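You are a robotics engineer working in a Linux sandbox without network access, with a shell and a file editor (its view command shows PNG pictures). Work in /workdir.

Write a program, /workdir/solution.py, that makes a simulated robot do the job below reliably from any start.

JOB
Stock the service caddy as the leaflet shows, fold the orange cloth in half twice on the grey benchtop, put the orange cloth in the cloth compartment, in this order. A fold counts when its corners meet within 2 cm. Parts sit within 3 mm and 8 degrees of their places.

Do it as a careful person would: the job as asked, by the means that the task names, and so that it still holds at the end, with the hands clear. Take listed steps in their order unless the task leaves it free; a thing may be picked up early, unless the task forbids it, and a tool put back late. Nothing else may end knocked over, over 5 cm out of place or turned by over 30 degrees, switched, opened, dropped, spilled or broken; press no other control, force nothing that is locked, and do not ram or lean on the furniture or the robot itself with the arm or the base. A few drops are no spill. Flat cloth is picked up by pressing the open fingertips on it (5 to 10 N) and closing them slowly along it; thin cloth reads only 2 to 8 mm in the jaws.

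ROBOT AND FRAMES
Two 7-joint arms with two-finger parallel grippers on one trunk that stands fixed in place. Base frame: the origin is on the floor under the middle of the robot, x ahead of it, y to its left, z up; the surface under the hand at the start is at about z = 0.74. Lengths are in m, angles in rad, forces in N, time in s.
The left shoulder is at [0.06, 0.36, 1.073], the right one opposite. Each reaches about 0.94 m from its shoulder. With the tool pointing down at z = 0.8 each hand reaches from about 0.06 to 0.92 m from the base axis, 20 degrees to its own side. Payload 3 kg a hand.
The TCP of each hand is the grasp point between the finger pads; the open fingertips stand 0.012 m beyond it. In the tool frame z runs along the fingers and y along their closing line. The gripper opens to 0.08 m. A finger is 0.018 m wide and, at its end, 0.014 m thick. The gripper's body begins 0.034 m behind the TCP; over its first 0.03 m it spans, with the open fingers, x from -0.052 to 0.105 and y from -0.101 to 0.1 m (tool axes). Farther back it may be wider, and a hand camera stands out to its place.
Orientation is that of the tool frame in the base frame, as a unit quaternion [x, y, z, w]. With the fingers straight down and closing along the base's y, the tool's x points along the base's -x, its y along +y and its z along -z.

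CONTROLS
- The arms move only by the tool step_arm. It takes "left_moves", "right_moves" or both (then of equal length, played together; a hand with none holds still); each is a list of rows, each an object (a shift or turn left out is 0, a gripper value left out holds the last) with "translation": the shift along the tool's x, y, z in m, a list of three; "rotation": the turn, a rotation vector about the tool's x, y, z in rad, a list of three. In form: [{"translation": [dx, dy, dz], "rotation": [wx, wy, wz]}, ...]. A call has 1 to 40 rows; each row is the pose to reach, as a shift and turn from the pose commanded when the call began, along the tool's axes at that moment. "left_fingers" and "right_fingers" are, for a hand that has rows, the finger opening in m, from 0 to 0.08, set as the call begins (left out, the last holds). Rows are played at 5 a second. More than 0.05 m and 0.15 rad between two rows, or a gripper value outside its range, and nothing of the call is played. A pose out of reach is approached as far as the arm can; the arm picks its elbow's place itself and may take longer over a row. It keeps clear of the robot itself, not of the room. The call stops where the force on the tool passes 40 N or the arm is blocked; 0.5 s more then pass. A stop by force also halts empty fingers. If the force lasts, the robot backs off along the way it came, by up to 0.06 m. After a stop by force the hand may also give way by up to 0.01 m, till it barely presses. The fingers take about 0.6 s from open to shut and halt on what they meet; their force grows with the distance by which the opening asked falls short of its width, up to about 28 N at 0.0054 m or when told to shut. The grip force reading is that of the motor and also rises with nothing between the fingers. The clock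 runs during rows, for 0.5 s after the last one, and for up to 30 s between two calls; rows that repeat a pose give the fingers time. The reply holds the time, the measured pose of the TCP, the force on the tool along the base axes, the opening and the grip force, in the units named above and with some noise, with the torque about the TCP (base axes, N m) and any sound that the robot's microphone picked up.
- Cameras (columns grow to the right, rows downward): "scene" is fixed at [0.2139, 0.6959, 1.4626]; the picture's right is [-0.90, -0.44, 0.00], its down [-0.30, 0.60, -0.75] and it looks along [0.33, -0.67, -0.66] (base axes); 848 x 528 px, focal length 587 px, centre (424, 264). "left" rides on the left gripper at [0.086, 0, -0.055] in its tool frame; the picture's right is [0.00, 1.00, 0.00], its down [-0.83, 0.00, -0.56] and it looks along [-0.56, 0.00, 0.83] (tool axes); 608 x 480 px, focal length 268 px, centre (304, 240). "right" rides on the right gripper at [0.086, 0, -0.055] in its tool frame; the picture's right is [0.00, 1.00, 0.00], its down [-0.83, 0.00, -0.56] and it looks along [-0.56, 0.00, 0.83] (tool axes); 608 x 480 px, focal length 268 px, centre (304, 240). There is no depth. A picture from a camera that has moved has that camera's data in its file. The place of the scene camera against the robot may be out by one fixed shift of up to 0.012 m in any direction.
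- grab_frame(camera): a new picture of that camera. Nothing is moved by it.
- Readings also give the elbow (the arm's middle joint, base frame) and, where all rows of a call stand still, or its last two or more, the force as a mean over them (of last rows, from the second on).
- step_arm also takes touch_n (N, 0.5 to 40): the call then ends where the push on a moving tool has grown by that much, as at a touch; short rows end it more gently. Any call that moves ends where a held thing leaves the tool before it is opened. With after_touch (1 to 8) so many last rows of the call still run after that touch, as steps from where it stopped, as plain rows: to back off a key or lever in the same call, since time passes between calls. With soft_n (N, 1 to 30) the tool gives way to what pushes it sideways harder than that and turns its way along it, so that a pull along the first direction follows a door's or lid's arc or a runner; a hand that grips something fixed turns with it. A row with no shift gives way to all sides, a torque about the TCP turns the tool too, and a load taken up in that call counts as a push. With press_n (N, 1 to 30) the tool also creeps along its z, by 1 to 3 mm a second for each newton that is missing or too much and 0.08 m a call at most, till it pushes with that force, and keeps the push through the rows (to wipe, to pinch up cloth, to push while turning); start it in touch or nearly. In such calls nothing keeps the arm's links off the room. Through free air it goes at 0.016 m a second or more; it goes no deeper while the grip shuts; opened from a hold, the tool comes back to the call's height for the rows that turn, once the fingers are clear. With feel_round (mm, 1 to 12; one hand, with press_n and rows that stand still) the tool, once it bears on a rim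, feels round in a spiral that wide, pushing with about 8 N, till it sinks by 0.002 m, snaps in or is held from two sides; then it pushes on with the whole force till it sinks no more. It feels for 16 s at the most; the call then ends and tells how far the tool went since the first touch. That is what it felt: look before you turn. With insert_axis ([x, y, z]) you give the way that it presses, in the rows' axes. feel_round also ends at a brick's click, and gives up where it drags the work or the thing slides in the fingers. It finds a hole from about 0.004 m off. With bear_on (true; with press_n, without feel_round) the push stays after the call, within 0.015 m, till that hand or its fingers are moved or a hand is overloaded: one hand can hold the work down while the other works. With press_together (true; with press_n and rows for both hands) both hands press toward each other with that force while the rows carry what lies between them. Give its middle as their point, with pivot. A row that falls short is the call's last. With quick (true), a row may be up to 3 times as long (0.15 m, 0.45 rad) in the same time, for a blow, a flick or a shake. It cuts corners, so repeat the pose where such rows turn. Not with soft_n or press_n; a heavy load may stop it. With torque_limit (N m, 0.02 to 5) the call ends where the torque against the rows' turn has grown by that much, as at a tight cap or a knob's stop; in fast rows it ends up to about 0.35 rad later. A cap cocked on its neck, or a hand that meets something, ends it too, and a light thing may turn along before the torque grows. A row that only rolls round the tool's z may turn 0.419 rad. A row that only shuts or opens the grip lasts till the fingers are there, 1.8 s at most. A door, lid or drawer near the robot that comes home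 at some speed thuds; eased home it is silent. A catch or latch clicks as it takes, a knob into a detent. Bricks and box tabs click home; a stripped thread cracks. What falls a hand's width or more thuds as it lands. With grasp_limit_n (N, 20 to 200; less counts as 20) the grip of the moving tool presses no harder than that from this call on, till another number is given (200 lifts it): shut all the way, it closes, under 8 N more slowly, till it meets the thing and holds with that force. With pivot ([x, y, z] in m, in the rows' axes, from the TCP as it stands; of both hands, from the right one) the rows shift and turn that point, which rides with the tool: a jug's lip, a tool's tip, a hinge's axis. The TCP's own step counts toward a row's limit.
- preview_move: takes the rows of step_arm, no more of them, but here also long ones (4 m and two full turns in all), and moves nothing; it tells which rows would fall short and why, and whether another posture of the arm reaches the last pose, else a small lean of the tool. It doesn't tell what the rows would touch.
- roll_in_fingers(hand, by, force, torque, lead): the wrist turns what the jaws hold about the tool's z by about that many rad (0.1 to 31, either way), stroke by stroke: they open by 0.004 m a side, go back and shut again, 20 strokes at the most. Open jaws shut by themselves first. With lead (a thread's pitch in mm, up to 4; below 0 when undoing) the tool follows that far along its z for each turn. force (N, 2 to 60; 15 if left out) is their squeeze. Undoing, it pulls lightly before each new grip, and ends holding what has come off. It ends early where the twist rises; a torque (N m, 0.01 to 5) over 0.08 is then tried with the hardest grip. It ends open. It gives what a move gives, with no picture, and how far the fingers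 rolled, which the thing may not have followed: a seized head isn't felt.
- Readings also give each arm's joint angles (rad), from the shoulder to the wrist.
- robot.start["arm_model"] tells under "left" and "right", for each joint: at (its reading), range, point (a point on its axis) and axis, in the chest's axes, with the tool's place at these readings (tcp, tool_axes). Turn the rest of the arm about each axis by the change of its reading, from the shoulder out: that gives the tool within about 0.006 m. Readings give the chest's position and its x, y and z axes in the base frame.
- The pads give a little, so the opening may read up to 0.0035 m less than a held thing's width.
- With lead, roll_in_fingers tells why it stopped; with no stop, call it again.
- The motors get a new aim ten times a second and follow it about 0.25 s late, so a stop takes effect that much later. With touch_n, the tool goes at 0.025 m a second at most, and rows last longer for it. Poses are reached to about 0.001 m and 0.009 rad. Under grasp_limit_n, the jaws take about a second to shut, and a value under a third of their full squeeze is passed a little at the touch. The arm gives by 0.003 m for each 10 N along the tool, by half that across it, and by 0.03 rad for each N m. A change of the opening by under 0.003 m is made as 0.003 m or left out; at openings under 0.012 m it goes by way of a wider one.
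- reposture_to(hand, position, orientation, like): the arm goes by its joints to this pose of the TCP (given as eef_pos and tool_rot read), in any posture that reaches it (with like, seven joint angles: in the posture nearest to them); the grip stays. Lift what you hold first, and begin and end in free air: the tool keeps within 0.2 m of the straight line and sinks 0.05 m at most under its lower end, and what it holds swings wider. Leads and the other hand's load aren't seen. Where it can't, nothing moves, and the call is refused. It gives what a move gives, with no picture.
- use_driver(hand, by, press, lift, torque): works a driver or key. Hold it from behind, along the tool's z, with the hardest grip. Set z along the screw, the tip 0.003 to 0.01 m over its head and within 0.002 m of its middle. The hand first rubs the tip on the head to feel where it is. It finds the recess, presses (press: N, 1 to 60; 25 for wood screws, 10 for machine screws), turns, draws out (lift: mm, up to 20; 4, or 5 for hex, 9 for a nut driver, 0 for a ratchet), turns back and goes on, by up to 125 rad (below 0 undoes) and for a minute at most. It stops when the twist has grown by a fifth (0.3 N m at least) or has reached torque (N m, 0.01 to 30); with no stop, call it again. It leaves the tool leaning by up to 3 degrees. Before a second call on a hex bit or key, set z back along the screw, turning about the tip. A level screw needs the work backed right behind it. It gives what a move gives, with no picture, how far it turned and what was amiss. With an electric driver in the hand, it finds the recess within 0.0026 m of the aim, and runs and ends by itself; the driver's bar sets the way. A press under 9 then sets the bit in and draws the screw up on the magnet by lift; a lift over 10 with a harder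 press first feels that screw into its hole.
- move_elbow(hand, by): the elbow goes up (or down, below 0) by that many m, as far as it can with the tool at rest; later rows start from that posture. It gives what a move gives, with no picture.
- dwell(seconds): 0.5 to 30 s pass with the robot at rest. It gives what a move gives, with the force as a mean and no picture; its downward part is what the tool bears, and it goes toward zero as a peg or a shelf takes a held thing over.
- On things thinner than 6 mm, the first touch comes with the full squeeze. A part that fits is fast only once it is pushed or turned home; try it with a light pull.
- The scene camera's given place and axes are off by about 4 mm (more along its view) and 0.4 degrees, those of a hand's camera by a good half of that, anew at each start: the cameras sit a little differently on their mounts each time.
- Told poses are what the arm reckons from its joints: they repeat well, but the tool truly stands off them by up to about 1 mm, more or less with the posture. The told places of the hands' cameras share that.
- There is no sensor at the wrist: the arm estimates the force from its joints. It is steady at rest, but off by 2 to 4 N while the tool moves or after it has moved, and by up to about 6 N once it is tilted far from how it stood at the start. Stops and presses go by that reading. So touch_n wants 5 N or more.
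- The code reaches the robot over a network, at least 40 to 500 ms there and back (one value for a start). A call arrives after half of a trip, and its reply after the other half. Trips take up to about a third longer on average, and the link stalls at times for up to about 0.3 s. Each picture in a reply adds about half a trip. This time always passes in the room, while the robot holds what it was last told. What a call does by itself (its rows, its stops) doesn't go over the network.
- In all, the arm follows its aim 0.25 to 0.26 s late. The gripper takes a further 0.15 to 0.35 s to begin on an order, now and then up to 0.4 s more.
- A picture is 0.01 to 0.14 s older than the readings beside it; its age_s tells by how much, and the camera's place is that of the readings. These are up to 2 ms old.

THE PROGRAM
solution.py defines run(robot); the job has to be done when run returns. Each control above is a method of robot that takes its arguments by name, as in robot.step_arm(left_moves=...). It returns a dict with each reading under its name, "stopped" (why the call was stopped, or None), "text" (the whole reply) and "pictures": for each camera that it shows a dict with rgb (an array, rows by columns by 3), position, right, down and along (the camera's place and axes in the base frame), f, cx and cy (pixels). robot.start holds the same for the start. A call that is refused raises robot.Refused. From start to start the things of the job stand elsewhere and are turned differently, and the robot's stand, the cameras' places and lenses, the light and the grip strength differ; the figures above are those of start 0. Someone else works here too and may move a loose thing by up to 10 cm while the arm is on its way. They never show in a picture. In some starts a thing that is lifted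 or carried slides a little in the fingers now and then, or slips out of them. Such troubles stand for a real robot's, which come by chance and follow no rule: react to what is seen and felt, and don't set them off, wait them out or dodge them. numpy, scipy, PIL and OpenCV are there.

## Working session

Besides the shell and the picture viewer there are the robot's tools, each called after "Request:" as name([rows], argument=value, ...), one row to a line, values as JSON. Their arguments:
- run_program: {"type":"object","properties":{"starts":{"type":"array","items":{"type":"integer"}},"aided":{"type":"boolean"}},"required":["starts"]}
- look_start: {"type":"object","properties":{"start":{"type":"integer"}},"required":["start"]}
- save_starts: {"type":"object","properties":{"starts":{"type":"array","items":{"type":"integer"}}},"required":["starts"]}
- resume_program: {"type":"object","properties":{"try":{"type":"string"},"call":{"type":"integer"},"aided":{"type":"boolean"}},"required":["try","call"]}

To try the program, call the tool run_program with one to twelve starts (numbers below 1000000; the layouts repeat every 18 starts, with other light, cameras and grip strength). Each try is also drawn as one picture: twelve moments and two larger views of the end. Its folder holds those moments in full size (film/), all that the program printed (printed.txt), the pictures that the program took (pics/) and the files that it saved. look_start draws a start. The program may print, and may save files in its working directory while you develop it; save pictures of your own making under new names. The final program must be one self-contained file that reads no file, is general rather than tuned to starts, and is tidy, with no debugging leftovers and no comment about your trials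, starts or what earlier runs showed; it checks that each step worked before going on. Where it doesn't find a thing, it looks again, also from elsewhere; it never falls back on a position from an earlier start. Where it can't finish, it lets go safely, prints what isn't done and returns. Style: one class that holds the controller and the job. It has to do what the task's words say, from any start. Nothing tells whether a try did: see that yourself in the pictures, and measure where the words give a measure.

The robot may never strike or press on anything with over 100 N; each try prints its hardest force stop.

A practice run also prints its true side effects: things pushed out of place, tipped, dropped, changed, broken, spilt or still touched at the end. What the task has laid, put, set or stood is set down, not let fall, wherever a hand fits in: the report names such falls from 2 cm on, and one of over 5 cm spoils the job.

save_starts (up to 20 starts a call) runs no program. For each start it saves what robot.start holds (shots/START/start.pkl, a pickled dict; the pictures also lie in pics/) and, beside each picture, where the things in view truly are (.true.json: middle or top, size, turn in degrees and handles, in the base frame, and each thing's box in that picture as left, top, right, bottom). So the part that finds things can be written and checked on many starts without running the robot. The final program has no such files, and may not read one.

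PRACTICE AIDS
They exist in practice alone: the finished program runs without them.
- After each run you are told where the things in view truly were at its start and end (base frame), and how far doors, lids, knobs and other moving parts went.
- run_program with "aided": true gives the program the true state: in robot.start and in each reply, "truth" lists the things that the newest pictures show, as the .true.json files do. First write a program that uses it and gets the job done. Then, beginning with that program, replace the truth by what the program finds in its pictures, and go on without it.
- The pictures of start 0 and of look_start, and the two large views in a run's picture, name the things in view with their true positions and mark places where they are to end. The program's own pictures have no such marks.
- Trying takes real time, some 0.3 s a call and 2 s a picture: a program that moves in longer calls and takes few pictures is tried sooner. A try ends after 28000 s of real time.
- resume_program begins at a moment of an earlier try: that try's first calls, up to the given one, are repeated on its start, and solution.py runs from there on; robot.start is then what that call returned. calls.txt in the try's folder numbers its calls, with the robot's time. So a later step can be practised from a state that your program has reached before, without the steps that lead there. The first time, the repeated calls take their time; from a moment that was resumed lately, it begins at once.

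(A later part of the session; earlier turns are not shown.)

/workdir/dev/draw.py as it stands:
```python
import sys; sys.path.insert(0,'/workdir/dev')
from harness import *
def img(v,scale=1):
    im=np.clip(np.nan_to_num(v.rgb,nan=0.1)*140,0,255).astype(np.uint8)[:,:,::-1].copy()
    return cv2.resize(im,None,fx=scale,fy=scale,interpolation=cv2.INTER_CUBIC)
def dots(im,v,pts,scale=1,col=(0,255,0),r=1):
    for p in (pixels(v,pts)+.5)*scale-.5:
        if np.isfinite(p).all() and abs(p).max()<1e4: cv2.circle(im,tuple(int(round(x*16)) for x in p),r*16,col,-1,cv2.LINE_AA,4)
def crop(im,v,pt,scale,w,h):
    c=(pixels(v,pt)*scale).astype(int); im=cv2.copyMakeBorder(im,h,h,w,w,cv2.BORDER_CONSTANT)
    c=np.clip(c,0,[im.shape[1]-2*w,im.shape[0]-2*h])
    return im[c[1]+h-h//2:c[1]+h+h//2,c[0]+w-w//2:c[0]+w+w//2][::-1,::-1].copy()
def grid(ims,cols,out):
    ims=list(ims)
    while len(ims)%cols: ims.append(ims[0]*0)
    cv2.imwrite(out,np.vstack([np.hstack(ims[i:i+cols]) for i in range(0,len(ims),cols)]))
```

```bash
cd /workdir; cat src/c_see.py
```

```text
# ---------------------------------------------------------------- pictures

def project(camera, focal, points):
    local = (points - camera[:3, 3]) @ camera[:3, :3]
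    return local[..., :2] / np.maximum(local[..., 2:], 0.01) * focal[0] + focal[1:]


def pixels(view, points):
    return project(view.camera, view.focal, np.asarray(points))


def ground(view, spots, z):
    """Where the lines of sight through these pixels meet the level z."""
    flat = (np.asarray(spots, float) - view.focal[1:]) / view.focal[0]
    rays = np.concatenate([flat, np.ones_like(flat[..., :1])], -1) @ view.camera[:3, :3].T
    return view.camera[:3, 3] + rays * (z - view.camera[2, 3]) / np.minimum(rays[..., 2:], -1e-3)


def sample(image, spots):
    """Image values at the given pixels; NaN outside the picture."""
    flat = np.ascontiguousarray(spots, np.float32).reshape(-1, 2)
    grid = np.resize(flat, (len(flat) // 1024 + 1, 1024, 2))
    values = cv2.remap(image, grid, None, cv2.INTER_LINEAR, borderValue=(np.nan,) * 4)
    return values.reshape(-1, *image.shape[2:])[:len(flat)].reshape(spots.shape[:-1] + image.shape[2:])


def mean_seen(values, least=0.4):
    """The mean over the last axis without NaN; NaN where too few values are left."""
    seen = np.isfinite(values)
    mean = np.where(seen, values, 0).sum(-1) / np.maximum(seen.sum(-1), 1)
    return np.where(seen.sum(-1) > least * values.shape[-1], mean, np.nan)


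def cover(view, points, margin=2):
    """A mask of the pixels that the convex hull of the points takes up."""
    mask = np.zeros(view.rgb.shape[:2], np.uint8)
    hull = cv2.convexHull(np.clip(pixels(view, points), -5000, 5000).round().astype(np.int32))
    cv2.fillConvexPoly(mask, hull, 1)
    cv2.polylines(mask, [hull], True, 1, 2 * margin + 1)
    return mask > 0


def without(view, bodies):
    """The view with the pixels blanked that these convex bodies hide."""
    rgb = view.rgb.copy()
    for points in bodies:
        rgb[cover(view, points)] = np.nan
    return Bag(**{**vars(view), "rgb": rgb, "maps": {}})


def ramp(values, low, high):
    return np.clip((values - low) / (high - low), 0, 1)


def likeness(view, colour):
    """For each pixel, from 0 to 1, how well it has the named colour."""
    if colour not in view.maps:
        hue, saturation, value = cv2.split(cv2.cvtColor(np.nan_to_num(view.rgb), cv2.COLOR_RGB2HSV))
        if colour == "black":
            width = 2 * round(0.022 * view.focal[0] / max(0.1, view.camera[2, 3] - BENCH_HEIGHT - 0.03)) + 1
            around = cv2.morphologyEx(value, cv2.MORPH_CLOSE, np.ones((width, width))).clip(0.05, 1)
            darkest = cv2.erode(np.nan_to_num(view.rgb.max(2), nan=1), np.ones((width // 2, width // 2))) + 0.02
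            fit = ramp(value / around, 0.78, 0.48) * ramp(value / darkest, 2.6, 1.6) * ramp(saturation * value, 0.14, 0.08)
        elif colour == "white":
            red, _, blue = cv2.split(np.nan_to_num(view.rgb) + 0.05)
            fit = ramp(red / blue, 1.025, 1.055) * ramp(saturation, 0.3, 0.15) * ramp(value, 0.4, 0.6)
        else:
            middle, tolerance, least = COLOURS[colour]
            fit = ramp(np.abs(wrap(hue, middle, 360) - middle), 1.25 * tolerance, 0.75 * tolerance)
            fit *= ramp(saturation, 0.75 * least, 1.25 * least) * ramp(value, 0.08, 0.16)
        view.maps[colour] = np.where(np.isnan(view.rgb[..., 0]), np.nan, fit).astype(np.float32)
    return view.maps[colour]


def silhouette(view, matrix, shape, pitch):
    """Points on the outline of a convex solid in a view, and the outline's direction there."""
    spots = pixels(view, carry(matrix, shape.points)).astype(np.float32)
    ring = shape.points[cv2.convexHull(spots, returnPoints=False)[:, 0]]
    return along_ring(ring, pitch, 0.0012)


def depth_inside(view, matrix, shape, points):
    """How many pixels inside a solid's outline the points of the same thing appear."""
    hull = cv2.convexHull(pixels(view, carry(matrix, shape.points)).astype(np.float32))
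    return np.array([cv2.pointPolygonTest(hull, tuple(p), True) for p in pixels(view, carry(matrix, points)).tolist()])


def sees_top(thing, view, matrix):
    return carry(np.linalg.inv(matrix), view.camera[:3, 3])[2] > thing.body.top


def part_outline(thing, view, matrix):
    points, directions = silhouette(view, matrix, thing.body, 0.002)
    if len(thing.solids) > 1:
        clear = depth_inside(view, matrix, thing.solids[1], points) < -1.5
        cap_points, cap_directions = silhouette(view, matrix, thing.solids[1], 0.002)
        shown = sees_top(thing, view, matrix) | (depth_inside(view, matrix, thing.body, cap_points) < -1.5)
        points = np.vstack([points[clear], cap_points[shown]])
        directions = np.vstack([directions[clear], cap_directions[shown]])
    return points, directions


def telling(thing, matrix):
    """The solid by whose colour a part is known: a fallen bottle may hide its cap."""
    return thing.body if lies(matrix) else thing.key


def part_probes(thing, view, matrix):
    """Points that show the part's main colour, points around it that do not, and its cap."""
    key, top = telling(thing, matrix), thing.solids[-1]
    points, directions = silhouette(view, matrix, key, 0.004)
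    middle = key.points.mean(0)
    sight = carry(np.linalg.inv(matrix), view.camera[:3, 3]) - middle
    outward = unit(np.cross(directions, sight))
    outward *= np.sign(((points - middle) * outward).sum(1, keepdims=True))
    inside = np.vstack([points - 0.002 * outward, (points[::2] + middle) / 2])
    cap = UP[None] * (top.bottom + 3 * top.top) / 4
    if top is not key and sees_top(thing, view, matrix):
        inside = inside[depth_inside(view, matrix, top, inside) < -0.5]
    elif top is key or depth_inside(view, matrix, key, cap)[0] > -1:
        cap = cap[:0]
    return inside, points + 0.003 * outward, cap


def part_scores(thing, view, matrix, shifts):
    """How well a view shows the part at the given place, moved by each of the shifts."""
    def seen(points, colour):
        return mean_seen(sample(likeness(view, colour), pixels(view, carry(matrix, points) + shifts[:, None])))

    inside, outside, cap = part_probes(thing, view, matrix)
    shown, around = [seen(points, telling(thing, matrix).colour) for points in (inside, outside)]
    score = 0.5 * shown + 0.5 * np.minimum(1, shown / LABEL_FREE) - 1.2 * around
    if len(cap):
        score *= 0.8 + 0.2 * np.nan_to_num(seen(cap, thing.solids[-1].colour), nan=0.5)
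    return score


def top_sign(thing, view, matrix):
    """How clearly a view shows the lid or label where this place has it: about 1 if so, 0 if not."""
    top, ring = thing.body.top, thing.body.ring
    if thing.round:
        normals, light, dark = unit(ring), top - LID - np.array([0.0015, 0.0025]), top - LID + np.array([0.0015, 0.0025])
    else:
        ring = lattice(np.array([-0.5, 0.5]), np.linspace(-0.3, 0.3, 7)) * thing.size
        normals, light, dark = np.sign(ring) * [1, 0], top * np.linspace(0.6, 0.82, 5), top * np.linspace(0.18, 0.4, 5)
    eye = carry(np.linalg.inv(matrix), view.camera[:3, 3]) - UP * top / 2
    ring = ring[normals @ unit(eye)[:2] > 0.3]
    spots = [pixels(view, carry(matrix, np.c_[np.repeat(ring, len(z), 0), np.tile(z, len(ring))])) for z in (light, dark)]
    if thing.round:
        plain = np.min([sample(likeness(view, thing.key.colour), s) for s in spots], axis=0) > 0.5
        contrast = np.log(np.divide(*[sample(view.rgb, s[plain]).max(1) + 0.02 for s in spots])) / 0.2
    else:
        contrast = np.log(np.divide(*[sample(view.rgb, s).min(1) + 0.05 for s in spots]))
    return np.nanmedian(contrast) if np.isfinite(contrast).sum() > 3 else 0.0


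def socket_outline(*_):
    rims = [along_ring(np.c_[s.ring + p.socket, np.full(len(s.ring), SOCKET_RIM)], 0.004)
            for p in PARTS for s in [solid("white", p.size[:2 - p.round] + 2 * SOCKET_WALL, 0, 0, 0)]]
    return np.vstack([r[0] for r in rims]), np.vstack([r[1] for r in rims])


def leaflet_outline(*_):
    (x0, z0), (x1, z1), y = LEAFLET_FOOT, LEAFLET_TOP, LEAFLET_WIDTH / 2
    return along_ring(np.array([[x0, y, z0], [x0, -y, z0], [x1, -y, z1], [x1, y, z1]]), 0.008)


def bench_outline(*_):
    """The free edges of the benchtop: the near one and the left one."""
    points, directions = along_ring(rectangle(BENCH_SIZE), 0.01)
    free = (directions[:, 0] < -0.5) | (directions[:, 1] < -0.5)
    return points[free], directions[free]


def fit_edges(views, arrange, outline, spread, reaches, bright_inside=False, start=0.0):
    """Fit an outline to the edges in the views.

    arrange(state, view) gives the camera's place and the thing's place for a state, which
    is expected within spread of 0. Blur may swell the whole outline a little. Returns the
    state and the share of the outline in sight that lies on an edge, with short sides
    counting as much as long ones.
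    """
    state, swell, share = np.zeros(len(spread)) + start, 0.0, 0.0
    for reach in reaches:
        found, in_sight, weights = [], [], []
        for view in views:
            camera, matrix = arrange(state, view)
            points, directions = outline(view, matrix)
            spots = project(camera, view.focal, carry(matrix, points))
            course = unit(project(camera, view.focal, carry(matrix, points + 1e-4 * directions)) - spots)
            normals = course[:, ::-1] * [-1, 1]
            offsets = np.arange(-reach - 0.75, reach + 0.8, 0.25)
            profile = np.sqrt(sample(view.rgb, spots[:, None] + normals[:, None] * offsets[:, None]))
            change = profile[:, :-6] - profile[:, 6:]
            strength = change.sum(2) / math.sqrt(3) if bright_inside else np.linalg.norm(change, axis=2)
            offsets = offsets[3:-3]
            clear = np.isfinite(strength).all(1)
            strength = np.nan_to_num(strength)
            peaks = (strength[:, 1:-1] >= strength[:, :-2]) & (strength[:, 1:-1] >= strength[:, 2:])
            merit = peaks * strength[:, 1:-1] * np.exp(-0.5 * (offsets[1:-1] / reach) ** 2)
            good = clear & (merit.max(1) > 0.035)
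            edges = spots + normals * offsets[1:-1][merit.argmax(1), None]
            found.append((view, points[good], edges[good], normals[good]))
            weight = clear.sum() / (8 + (np.maximum(normals @ normals[clear].T, 0) ** 8).sum(1))
            in_sight += list(weight[clear])
            weights += list(weight[good])
        if len(in_sight) < 12:
            return state, 0.0

        def misses(scaled):
            gaps = []
            for view, points, edges, normals in found:
                camera, matrix = arrange(scaled[1:] * spread, view)
                gaps.append(((project(camera, view.focal, carry(matrix, points)) - edges) * normals).sum(1))
            return np.concatenate(gaps) + 0.15 * scaled[0]

        def cost(scaled):
            gaps = misses(scaled)
            return np.r_[np.sign(gaps) * reach / 3 * np.sqrt(np.log1p((3 * gaps / reach) ** 2)), scaled]

        scaled = least_squares(cost, np.r_[swell, state / spread], max_nfev=12).x
        state, swell = scaled[1:] * spread, scaled[0]
        share = np.dot(np.abs(misses(scaled)) < 1.0, weights) / sum(in_sight)
    return state, share


def refine(views, matrix, outline, spread, reaches, bright_inside=False, axes=None):
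    """The place near the given one that fits best, and the share of its outline that is met.

    spread holds the expected shift and turn along and about the given axes (else the base's).
    """
    spread = np.asarray(spread, float)
    free = spread > 0
    pivot = place(matrix[:3, 3]) if axes is None else axes

    def moved(state):
        full = np.zeros(6)
        full[free] = state
        return pivot @ place(full[:3], full[3:]) @ np.linalg.inv(pivot) @ matrix

    state, share = fit_edges(views, lambda s, view: (view.camera, moved(s)), outline, spread[free], reaches,
                             bright_inside)
    return moved(state), share


def distinct(scored, count, apart):
    """The best few of (score, place) pairs that lie apart from each other."""
    best = []
    for _, matrix in sorted(scored, key=lambda pair: -pair[0]):
        if len(best) < count and all(np.linalg.norm(matrix[:3, 3] - other[:3, 3]) > apart for other in best):
            best.append(matrix)
    return best


def sweep(views, feature, inside, outside, origins, yaws, count=1):
    """Among level places, those where the feature is highest inside as against outside."""
    scored = []
    images = [feature(view).astype(np.float32) for view in views]
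    for yaw in yaws:
        turn = place((0, 0, 0), yaw)
        contrast = np.hstack([sample(image, pixels(view, carry(turn, inside) + origins[:, None]))
                              - sample(image, pixels(view, carry(turn, outside) + origins[:, None]))
                              for view, image in zip(views, images)])
        scores = np.nan_to_num(mean_seen(np.clip(contrast, -1, 1), 0.25), nan=-1)
        scored += [(scores[i], place(origins[i], yaw)) for i in np.argsort(-scores)[:20 * count]]
    return distinct(scored, count, 0.025)


# ---------------------------------------------------------------- the cloth's outline

def traced(mask, origin, pitch):
    """The outline of the largest patch in a map, counter-clockwise, with a point every 2 mm."""
    rings = cv2.findContours(mask.astype(np.uint8), cv2.RETR_EXTERNAL, cv2.CHAIN_APPROX_NONE)[0]
    ring = max(rings, key=cv2.contourArea, default=np.zeros((0, 1, 2)))[:, 0, ::-1] * pitch + origin
    if len(ring) < 40:
        return None
    ring = gaussian_filter1d(ring[::1 if signed_area(ring) > 0 else -1], 1.5, axis=0, mode="wrap")
    length = np.r_[0, np.cumsum(np.linalg.norm(ring - np.roll(ring, -1, 0), axis=1))]
    marks = np.arange(0, length[-1], 0.002)
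    return np.stack([np.interp(marks, length[:-1], values, period=length[-1]) for values in ring.T], 1)


def cross(a, b):
    return a[..., 0] * b[..., 1] - a[..., 1] * b[..., 0]


def square_to(way):
    """The direction a quarter turn to the left of this one."""
    return np.array([-way[1], way[0]])


def signed_area(ring):
    return cross(ring, np.roll(ring, -1, 0)).sum() / 2


def stretch_of(ring, first, last):
    return ring[np.arange(first, last + 1) % len(ring)]


def line_through(points):
    """The middle and direction of the line that fits the points, and their largest distance from it."""
    middle = points.mean(0)
    direction = np.linalg.svd(points - middle, full_matrices=False)[2][0]
    direction *= np.sign(direction @ (points[-1] - points[0]) + 1e-9)
    return middle, direction, np.abs(cross(points - middle, direction)).max()


def meeting(line, other):
    (p, d, _), (q, e, _) = line, other
    return p + d * cross(q - p, e) / cross(d, e)


def tip_hold(ring, index, inset=0.023):
    """Where to pinch a tip of the outline, and the heading across which the fingers close best."""
    inward = square_to(unit(ring[(index + 15) % len(ring)] - ring[index - 15]))
    return ring[index] + inset * inward, heading(inward)


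def tips_of(ring):
    """The outline's convex corners, each as its index and its inner angle."""
    ahead, behind = [unit(np.roll(ring, -k, 0) - ring) for k in (12, -12)]
    angles = np.arctan2(cross(ahead, behind), (ahead * behind).sum(1)) % (2 * math.pi)
    return [(i, angles[i]) for i in np.flatnonzero((angles < 2.9) & (angles == minimum_filter1d(angles, 21, mode="wrap")))]


def corner_of(ring, way):
    """The corner that is foremost this way.

    If it is square, its tip is where the edges would meet, and lack how far the cloth stays from there.
    """
    index = np.argmax(ring @ way)
    after, before = [line_through(stretch_of(ring, index + a, index + b)) for a, b in ((14, 40), (-40, -14))]
    square = cross(before[1], after[1]) > math.cos(0.3) and max(before[2], after[2]) < 0.005
    tip = meeting(before, after) if square else ring[index]
    return Bag(index=index, square=square, tip=tip, lack=np.linalg.norm(ring - tip, axis=1).min())


def tip_pairs(ring, way):
    """Pairs of tips, one of them foremost this way; first those that are likeliest to be the ends of one hem."""
    found, behind = [], (ring @ way).max() - ring @ way
    for (i, first), (j, second) in itertools.permutations(tips_of(ring), 2):
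        chord, between = ring[j] - ring[i], stretch_of(ring, i, i + (j - i) % len(ring))
        length = np.linalg.norm(chord)
        if length > 0.14 and len(between) <= len(ring) / 2 + 1:
            faults = (0.7 * (max(0, first - 1.7) + max(0, second - 1.7)), 5 * abs(length - 0.27),
                      10 * min(line_through(between)[2], 0.03), 0.4 * abs(chord[0]) / length,
                      12 * min(behind[[i, j]]), max(behind[[i, j]]))
            found.append((sum(faults), (i, j)))
    return [pair for _, pair in sorted(found)]


def near_hem(ring):
    """The near edge between its corners. It is whole if it is one hem, and neat if no corner is turned up."""
    left, right = corner_of(ring, (-1, 0.7)), corner_of(ring, (-1, -0.7))
    width = math.dist(left.tip, right.tip)
    whole = left.square and right.square and abs(width - CLOTH_SIDE) < 0.02
    return Bag(left=left, right=right, width=width, along=unit(right.tip - left.tip), whole=whole,
               neat=whole and max(left.lack, right.lack) < 0.009)


def hem_holds(hem, inset):
    """Where the left and the right hand pinch the ends of a hem, so far inside it."""
    return [(corner.tip + inset * square_to(hem.along) + side * 0.016 * hem.along, heading(hem.along))
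            for corner, side in ((hem.left, 1), (hem.right, -1))]


def middle_holds(ring, hem, length):
    """Where they pinch the middles of the sides that rise from a hem; None unless these run straight for a length."""
    spots = []
    for corner, side in ((hem.left, -1), (hem.right, 1)):
        edge = stretch_of(ring, *sorted(corner.index + side * np.array([12, 86])))
        point, direction, crookedness = line_through(edge)
        in_line = ring[np.abs(cross(ring - point, direction)) < 0.012]
        if crookedness > 0.005 or np.linalg.norm(in_line - corner.tip, axis=1).max() < length:
            return None
        middle = edge[np.argmin(np.abs(np.linalg.norm(edge - corner.tip, axis=1) - HALF + 0.002))]
        spots.append(middle + HEM_INSET * square_to(direction))
    flat = abs(math.dist(*spots) + 2 * HEM_INSET - CLOTH_SIDE) < 0.024
    return [(spot, heading(hem.along)) for spot in spots] if flat else None


def oblong_of(ring, length):
    """The outline as an oblong of this length and half the cloth's width; None if it is nothing like it.

    corners is where its sides meet, counter-clockwise from the far left, and excess by how much
    each side that begins there is too long.
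    """
    box = cv2.boxPoints(cv2.minAreaRect(ring.astype(np.float32)))
    box = box[::1 if signed_area(box) > 0 else -1]
    box = np.roll(box, -np.argmax(box.sum(1)), 0)
    ends = (ring @ unit(unit(box - np.roll(box, 1, 0)) + unit(box - np.roll(box, -1, 0))).T).argmax(0)
    tips, counts, sides = ring[ends], (np.roll(ends, -1) - ends) % len(ring), np.array([HALF, length] * 2)
    misses = np.r_[np.linalg.norm(tips - np.roll(tips, -1, 0), axis=1) - sides,
                   np.linalg.norm(tips[:2] - tips[2:], axis=1) - math.hypot(HALF, length)]
    if misses.max() > 0.025 or misses.min() < -0.035 or signed_area(ring) < 0.93 * signed_area(tips):
        return None
    lines = [line_through(stretch_of(ring, end + 10, end + count - 10)) for end, count in zip(ends, counts)]
    corners = np.array([meeting(a, b) for a, b in zip(lines[-1:] + lines, lines)])
    return Bag(corners=corners, excess=np.linalg.norm(corners - np.roll(corners, -1, 0), axis=1) - sides,
               lack=cdist(corners, ring).min(1), crookedness=np.array([line[2] for line in lines]),
               slant=(corners[2] - corners[3]) @ unit(corners[0] - corners[3]))


def roughness(view, corners, z, margins):
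    """The contrast of the strongest crease that a view shows inside an oblong, less a margin at each side."""
    across, along = corners[1] - corners[0], corners[3] - corners[0]
    u, v = [np.arange(first, length - last, 0.001) / length for length, first, last
            in zip(np.linalg.norm([across, along], axis=1), margins[[3, 0]], margins[[1, 2]])]
    shares = lattice(u, v)
    spots = corners[0] + shares @ [across, along] + shares.prod(1, keepdims=True) * (corners[2] - corners[1] - along)
    light = np.log(sample(view.rgb, pixels(view, np.c_[spots, np.full(len(spots), z)]))[:, :2].sum(1) + 0.01)
    fine, coarse = [cv2.GaussianBlur(light.reshape(len(u), -1), (0, 0), blur) for blur in (2, 8)]
    return np.nan_to_num(np.abs(fine - coarse)).max()


def tip_sights(view, around):
    """The directions in which a view shows sharp tips of the cloth near a point."""
    sight, zoom = unit(around - view.camera[:3, 3]), 4
    across = unit(np.cross(sight, view.camera[:3, 1]))
    axes, marks = np.array([across, np.cross(sight, across)]), np.arange(-0.06, 0.06, 0.0004)
    shown = sample(likeness(view, "orange"), pixels(view, around + lattice(marks, marks) @ axes))
    ring = traced(shown.reshape(len(marks), -1) > 0.5, zoom * marks[0], zoom * 0.0004)
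    tips = np.reshape([] if ring is None else [ring[index] / zoom for index, angle in tips_of(ring) if angle < 2.4], (-1, 2))
    return unit(around + tips[np.linalg.norm(tips, axis=1) < 0.03] @ axes - view.camera[:3, 3])


def tip_places(eyes, sights):
    """The points at which the lines of sight from three of the eyes cross, the lowest first."""
    found = []
    for (first, ones), (second, others) in itertools.combinations(zip(eyes, sights), 2):
        for one, other in itertools.product(ones, others):
            a, b = np.linalg.lstsq(np.c_[one, -other], second - first, rcond=None)[0]
            point = (first + a * one + second + b * other) / 2
            misses = [np.linalg.norm(np.cross(point - eye, rays), axis=1).min(initial=1) for eye, rays in zip(eyes, sights)]
            if sorted(misses)[2] < 0.0015:
                found.append(point)
    return np.reshape(sorted(found, key=lambda point: point[2]), (-1, 3))


def diameter(points):
    return cdist(points, points).max(initial=0)
```

```bash
cd /workdir; cat dev/v19.py; cat dev/full.py
```

```text
import sys; sys.path.insert(0,'/workdir/dev')
from draw import *
import glob,re
ims=[]; rows=[]
def hem_depth(view,around):
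    sight=unit(around-view.camera[:3,3]); across=unit(np.cross(sight,view.camera[:3,1]))
    axes,marks=np.array([across,np.cross(sight,across)]),np.arange(-0.08,0.08,0.0005)
    sp=pixels(view,around+lattice(marks,marks)@axes).reshape(len(marks),len(marks),2)
    lk=sample(likeness(view,'orange'),sp); mask=~(lk<0.5)
    depth=cv2.distanceTransform(mask.astype(np.uint8),cv2.DIST_L2,5)*.0005
    light=np.log(sample(view.rgb,sp)[...,:2].sum(2)+.01)
    g=cv2.GaussianBlur(light,(0,0),1.5); gx,gy=np.gradient(g); g2=cv2.GaussianBlur(light,(0,0),4); hx,hy=np.gradient(g2)
    r=np.nan_to_num(np.hypot(gx-hx,gy-hy))*2
    near=np.hypot(*np.meshgrid(marks,marks))<.05
    return r*near*(depth>.005),depth,light
for run in sorted(glob.glob('/workdir/runs/080*')):
    L=open(run+'/log.txt').read().splitlines()
    for i,l in enumerate(L):
        if ' corner_gap ' not in l: continue
        ns=sorted({int(m.split()[0]) for m in L[i-25:i] if ' OBLIQUE ' in m and os.path.exists(f'{run}/views/{int(m.split()[0]):04d}.pkl')})
        C=np.array(eval(re.search(r'\[\[.*\]\]',l)[0])); k,fl=l.split(']] ')[1].split()[:2]; around=np.r_[C[int(k)],float(fl)+.01]; res=[]; row=[]
        for n in ns:
            v,job,T=load(f'{run}/views/{n:04d}.pkl'); o=np.array(T['orange cloth']['own_corners'])
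            r,depth,light=hem_depth(v,around); res.append([r[depth>d].max() for d in (.012,.016,.02)])
            row.append(cv2.resize(np.clip(np.dstack([r*2500*(depth>.016),r*2500,r*2500*(depth<.016)+40*(depth>0)]),0,255).astype(np.uint8)[40:-40,40:-40],(100,100),interpolation=cv2.INTER_AREA))
        d=1e3*cdist(o,o).max(); res=np.array(res)*1e3
        rows.append((d,'%s %s k%s d%.0f g%.0f '%(run[-2:],l.split()[1][:-2],k,d,1e3*float(l.split('-> ')[1].split()[0]))+' '.join('/'.join('%.0f'%x for x in res[:,j]) for j in range(3))))
for r in sorted(rows): print(r[1])
from cl import *
QC=('tolerance','folded_once','folded_twice','find_sockets','lead','pinch_poses','take_cloth','tip_plans','opening_plans','overview','unwind','holds_cloth','abreast','crosswise','hanging_spot','see_compartment')
def OC(job): return np.array(job.spy.truth['orange cloth']['own_corners'])
def rel(job):
    o=OC(job); o=o[np.argsort(o[:,2])]; return str(((o-o[0])[1:]*1000).round().astype(int).tolist()).replace(' ','')+' d%.0f/%.0f'%(1e3*cdist(o[:,:2],o[:,:2]).max(),1e3*cdist(o,o).max())
def pairs(job):
    o=OC(job); best=min((((0,1),(2,3)),((0,3),(1,2))),key=lambda ps:sum(math.dist(o[a],o[b]) for a,b in ps))
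    ps=sorted(best,key=lambda p:-o[p[0],1]); out=[]
    for p in ps:
        a,b=sorted(p,key=lambda i:o[i,2]); out.append(((o[b]-o[a])*1000).round().astype(int).tolist())
    return str(out).replace(' ','')
def closeup(job,hand,c,yaws,tag):
    for yaw in yaws:
        p=next((p for p in [at_ease(hand,viewing(np.r_[c[:2],.742],d,yaw,pt)) for d,pt in ((.15,-.1),(.15,.15),(.18,.2),(.22,.2))] if job.clearance(hand,[p],.08,'cloth')>.015),None)
        if p is None or not job.follow([{hand:shifted(p,UP*.04)},{hand:p}],grips={hand:.08}): continue
        v=job.look(hand); u,w=pixels(v,np.r_[c[:2],.742]).astype(int); job.log('CLOSE',tag,hand,yaw)
        im=np.clip(np.nan_to_num(v.rgb)*170,0,255).astype(np.uint8)[:,:,::-1].copy()
        for q in OC(job): cv2.circle(im,tuple(pixels(v,q).round().astype(int).tolist()),0,(255,0,0),-1)
        im=np.pad(im,((100,100),(100,100),(0,0)))[w+40:w+160,u+20:u+180]
        cv2.imwrite(f'cloth/{tag}{job.spy.n:04d}.jpg',cv2.resize(im[::-1,::-1],None,fx=3,fy=3,interpolation=cv2.INTER_CUBIC))
def fig(o): return 'none' if o is None else 'e%s l%s c%s'%tuple(','.join('%.0f'%(1e3*x) for x in v) for v in (o.excess,o.lack,o.crookedness))
def instrument(job):
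    job.fig=fig
    def pic(hand,tag='s'):
        v=job.robot.grab_frame(camera=hand)['pictures'][hand]['rgb']; cv2.imwrite(f'cloth/{tag}{job.spy.n:04d}.jpg',v[::-1,::-1,::-1])
        T=job.spy.truth.get('orange cloth'); T and job.log('pic',job.pose(hand),T['corners'],T['own_corners'])
    job.spy.pic=pic; last={'m':None}; see=job.see_cloth
    def wrap_(name):
        m=getattr(job,name)
        def g(*a,**k):
            if name=='pat' and 'orange cloth' in job.spy.truth: job.log('#pre',rel(job).split()[-1])
            r=m(*a,**k); last['m']=(name,r or name=='pat')
            if name=='stowed' and 'orange cloth' in job.spy.truth:
                T=job.spy.truth['orange cloth']; c=carry(np.linalg.inv(job.caddy),np.array(T['corners']))[:,:2]-COMPARTMENT_MIDDLE
                ring=job.outline(job.cloth_views[:1],.012); job.log('#STOWED',r,rel(job),fig(None if ring is None else oblong_of(ring,HALF)),'out %.0f'%(1e3*(np.abs(c).max()-.095))); job.log('corners',c.round(3).tolist())
            return r
        setattr(job,name,g)
    for n in ('open_cloth','fold_again','stow','stowed','pat'): wrap_(n)
    def see2(*a,**k):
        ring=see(*a,**k)
        if last['m'] and last['m'][1] and job.T and ring is not None:
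            n=last['m'][0]
            if n=='open_cloth' and last['m'][1]=='first fold': job.log('#F1',pairs(job),fig(oblong_of(ring,CLOTH_SIDE))); os.rename(f'cloth/{job.spy.n:04d}.png',f'cloth/a{job.spy.n:04d}.png')
            if n=='pat' or n=='fold_again' and oblong_of(ring,HALF) is None: job.log('#F2',rel(job),fig(oblong_of(ring,HALF))); os.rename(f'cloth/{job.spy.n:04d}.png',f'cloth/b{job.spy.n:04d}.png')
        last['m']=None
        return ring
    job.see_cloth=see2
def start_no(): return int(re.findall(r'start(\d+)',os.getcwd())[0])
def full(robot,cap,repeat=False,**tune):
    pass
    job=make(robot,quiet=QC); watch(job); instrument(job); job.spy.cap=cap
    def go():
        job.survey(); job.scan()
        for t in PARTS: job.stock(t)
        job.log('STOCKED',tune)
        job.pack_cloth()
        while repeat: job.pack_cloth()
    guard(job,go)
def again(robot,run,cap=1e9,**tune):
    pass
    job=restore(robot,run,QC); instrument(job); job.spy.cap=job.spy.t+cap; job.log('STOCKED'); guard(job,job.pack_cloth)
def whole(robot,cap):
    job=make(robot,quiet=QC+('smoothed',)); watch(job); instrument(job); job.spy.cap=cap
    pack=job.pack_cloth
    def g(): job.log('STOCKED'); pack()
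    job.pack_cloth=g
    guard(job,job.run)
def lax(job,k1,k2):
    a,b=job.folded_once,job.folded_twice
    job.folded_once=lambda r,l:a(r,l*k1)
    job.folded_twice=b; job.tolerance=lambda:k2
def stepwise(job,name='fold_once',every=1):
    """log the true corners after each stop of the leads inside one method"""
    m=getattr(job,name); lead=job.lead
    def g(*a,**k):
        def l(stops,step=.025):
            if stops[-1] is stops[-2]: return lead(stops,step)
            ok=True
            for s in stops:
                ok=lead([s],step); h=list(s)[0]; job.log('@',(1e3*(job.pose(h)[:3]-[job.free_top()[0][0],0,.752])).round().astype(int).tolist(),(1e3*(OC(job)-[job.free_top()[0][0],0,.741])).round().astype(int).tolist())
            return ok
        job.lead=l; r=m(*a,**k); job.lead=lead; return r
    setattr(job,name,g)
def nostow(job):
    def g(*a): raise StopIteration
    job.stow=g
def trace(job,name,pics=None,stop=False):
    """log the true corners after each move inside one method"""
    m=getattr(job,name); move=job.move; grip=job.grip
    def note(h):
        job.log('@',(1e3*(job.pose(h)[:3]-[0,0,.741])).round().astype(int).tolist(),job.pose(h)[3:].round(2).tolist(),round(job.opening(h)*1e3,1),np.round(job.reading[h+'_joint angles'],1).tolist(),(1e3*(OC(job)-[0,0,.741])).round().astype(int).tolist())
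    def mv(ways,*a,**k):
        h=list(ways)[0]; L=ways[h]; n=TUNE.n if len(L)>8 else len(L)
        for i in range(0,len(L),n):
            r=move({x:w[i:i+n] for x,w in ways.items()},*a,**k); note(h)
            if not r: break
        return r
    def gr(w,*a,**k):
        grip(w,*a,**k); note(list(w)[0]); pics and job.spy.pic(pics)
    def g(*a,**k):
        job.move=mv; job.grip=gr; r=m(*a,**k); job.move=move; job.grip=grip
        if stop: raise StopIteration
        return r
    setattr(job,name,g)
def layers(job,n=4,pics=()):
    """log the corners relative to the bottom one after each piece of each move"""
    move=job.move; grip=job.grip; order=np.argsort(OC(job)[:,2]); I=lambda v:str((1e3*np.array(v)).round().astype(int).tolist()).replace(' ','')
    def note(h):
        o=OC(job)[order]; job.log('@',h[0],I(job.pose(h)[:3]-[0,0,.752]),job.pose(h)[3:].round(1).tolist(),I(o[0]-[0,0,.741]),I(o[1:]-o[0]))
    def mv(ways,*a,**k):
        h=list(ways)[0]; L=job.tracks({h:ways[h]},a[0] if a else .04)[h] if len(ways)==1 and job.holds_cloth(h) else ways[h]; m=n if len(ways)==1 and job.holds_cloth(h) else len(L)
        if m==len(L): r=move(ways,*a,**k); note(h); return r
        for i in range(0,len(L),m):
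            r=move({h:L[i:i+m]},*a,**k); note(h)
            if not r: break
        return r
    def gr(w,*a,**k): grip(w,*a,**k); note(list(w)[0])
    job.move=mv; job.grip=gr
def at_square(robot,run,n):
    job=restore(robot,run,QC); instrument(job); _,old,_=load(f'/workdir/runs/{run}_start{start_no()}/views/{n:04d}.pkl'); return job
```

```bash
cd /workdir; python3 dev/v14.py '080*' 2>&1 | tail -50; cat dev/v14.py
```

```text
75 384 +n3
76 288 
   509 n1 [[1,7,4],[0,12,1]] F2 [[-1,11,0],[0,22,1],[-1,8,4]] d22/22 q0.4 g[0,0,0,0,0,3] 
       VB q2.6 sh[[-7,-13],[-19,-15],[13,9]] False [[21,10,0],[4,-12,0],[3,-15,0]] d31/31 out -11 
   957 n1 [[0,13,10],[-4,20,0]] F2 [[-3,12,2],[1,-4,4],[7,8,19]] d16/22 q0.5 g[0,0,0,0,15,7] 
       VA sh[[-4,-2],[153,25],[126,82]] False [[-149,-24,2],[-141,-23,3],[-15,51,5]] d154/154 out 61 +n5
77 282 
  1559 n1 [[-21,26,26],[3,9,1]] F2 [[0,2,0],[1,-2,0],[29,7,14]] d30/33 q0.7 g[0,0,0,0,0,3] 
       VA q0.4 g[0,0,0,0,0,1] sh[[-1,1],[2,0],[10,25]] True [[1,1,0],[0,-1,0],[17,-4,12]] d17/21 out -11 +n0
78 290 
  1277 n7 [[1,1,1],[-1,8,5]] F2 [[0,5,1],[4,4,9],[3,5,10]] d6/12 q0.5 g[0,0,0,0,8,4] 
       VB q0.4 g[0,0,0,0,0,5] sh[[-8,-2],[-3,-3],[1,0]] True [[-3,-2,4],[6,-3,8],[1,-7,10]] d9/12 out -14 
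  1694 n2 [[5,-3,3],[0,10,3]] F2 [[2,8,6],[9,6,7],[4,0,8]] d11/13 q0.3 g[0,0,0,0,0,6] 
       VA q0.3 g[10,0,0,0,0,5] sh[[-10,-3],[3,3],[-3,-5]] True [[-2,-5,3],[9,-6,5],[-3,-9,8]] d12/13 out -14 +n0
79 336 
   638 n1 [[0,-8,5],[2,1,11]] F2 [[3,1,8],[4,0,9],[4,-3,12]] d5/13 q0.3 g[0,0,0,0,0,13] 
       VA q0.7 g[12,0,11,12,12,16] sh[[-8,-1],[-8,1],[4,8]] True [[-7,-4,6],[-8,-3,8],[1,4,11]] d11/12 out -12 +n1
80 348 
   966 n1 [[-2,8,2],[-1,10,1]] F2 [[3,-4,0],[-2,-11,6],[5,3,19]] d16/20 q0.3 g[0,0,0,0,16,8] 
       VB !hand_over !stow 
  1396 n1 [[1,4,2],[8,10,15]] F2 [[3,7,3],[5,-5,6],[4,2,14]] d12/15 q0.4 g[0,0,12,10,10,17] 
       VA q0.6 g[13,0,19,15,14,20] sh[[-6,1],[6,5],[11,7]] True [[1,-2,5],[1,0,6],[13,3,12]] d13/18 out -17 +n0
81 332 
   577 n1 [[3,-2,3],[-3,2,0]] F2 [[-1,4,0],[6,-5,10],[9,-8,10]] d16/19 q0.6 g[0,0,0,0,0,8] 
       VA q0.5 g[0,0,11,12,12,14] sh[[-10,-2],[6,7],[5,6]] True [[-6,-1,0],[-3,-3,7],[1,1,8]] d7/11 out -18 +n3
83 253 
   522 n1 [[-1,-7,0],[-4,6,2]] F2 [[2,-3,0],[0,-6,8],[4,1,16]] d8/17 q0.4 g[0,0,0,0,0,10] 
       VA sh[[4,1],[163,45],[158,80]] False [[-156,-46,4],[-157,-45,4],[2,31,6]] d176/176 out 59 
  1377 n3 [[1,-6,11],[-32,-34,0]] F2 [[-32,-34,0],[-30,-27,10],[-31,-32,13]] d47/47 q0.5 g[0,0,11,10,0,19] 
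       VB q0.5 g[0,0,0,11,0,5] sh[[25,-34],[22,-37],[29,-35]] True [[9,2,2],[4,-5,12],[6,-2,13]] d9/14 out -7 +n0
85 369 
  1186 n1 [[-7,10,2],[-3,-10,8]] F2 [[-1,-10,3],[-7,4,4],[7,11,8]] d22/23 q0.7 g[15,13,12,13,0,16] 
       VA q1.0 g[0,18,19,0,0,3] sh[[-33,-5],[-28,3],[-30,1]] True [[-24,10,1],[-43,-4,1],[-19,-6,7]] d43/43 out -12 +n3
86 295 +n2
88 552 
   899 n1 [[-3,6,10],[3,-4,0]] F2 [[-3,-3,1],[-1,-1,1],[-1,3,8]] d6/9 q0.3 g[0,0,0,0,0,4] 
       VB q1.1 g[13,13,12,21,21,16] sh[[2,2],[-4,-1],[9,7]] True [[-1,5,1],[-5,0,1],[12,8,4]] d19/19 out -7 
  1502 n1 [[-5,1,12],[-2,-1,2]] F2 [[-1,-1,2],[1,-5,4],[6,-6,7]] d9/11 q0.4 g[0,0,0,0,0,8] 
       VA q0.6 g[0,0,0,0,0,4] sh[[-3,-2],[0,-2],[5,3]] True [[-4,-1,2],[-5,-3,3],[-1,-3,6]] d6/7 out -15 +n0
89 326 
   582 n1 [[-4,10,2],[0,17,1]] F2 [[1,-10,0],[1,-13,8],[6,-1,12]] d13/16 q0.5 g[0,0,0,0,0,13] 
       VA q0.7 g[0,0,0,0,0,12] sh[[-3,3],[-4,-1],[-6,0]] True [[13,-2,1],[-4,-4,9],[6,-8,13]] d17/19 out -16 
  1115 n1 [[-2,-4,6],[-1,0,10]] F2 [[-1,-1,2],[2,1,11],[1,0,12]] d4/12 q0.5 g[0,0,0,6,0,14] 
       VB q0.8 g[12,0,14,14,9,18] sh[[-6,7],[-7,5],[1,11]] True [[-7,8,0],[1,10,12],[-6,3,14]] d11/16 out -13 +n2
import sys,glob,re
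for run in sorted(sum([glob.glob('/workdir/runs/'+g) for g in sys.argv[1:]],[])):
    out=[]; f1=0; st=''
    for l in open(run+'/log.txt'):
        m=re.match(r' *\d+ +([\d.]+) (.*)',l)
        if not m: continue
        t,x=float(m[1]),m[2].strip().replace(', ',',')
        if x.startswith('STOCKED'): st='%.0f'%t
        if x.startswith('#F1'): f1+=1; last=x.split()[1]; prev='F1'
        if x.startswith('#F2'): out.append('\n  %4.0f n%d %s F2 %s'%(t,f1,last,' '.join(x.split()[1:3]))); f1=0; prev='F2'
        if x.startswith('#q') and prev!='F1': out.append('q%.1f'%max(eval(x[3:])))
        if x.startswith('#g'): out.append('g'+x[3:])
        if x.startswith('#V'): out.append('\n       '+x[1:])
        if x.startswith('#shear'): out.append('sh'+x[7:])
        if x.startswith('#STOWED'): out.append(' '.join(x.split()[1:4])+' '+x[x.index('out'):])
        if x.startswith(('fold_again','stow ','hand_over','clamp ')) and ('-> False' in x or '-> None' in x): out.append('!'+x.split()[0])
    print(run[-2:],st,*out,'+n%d'%f1)
```

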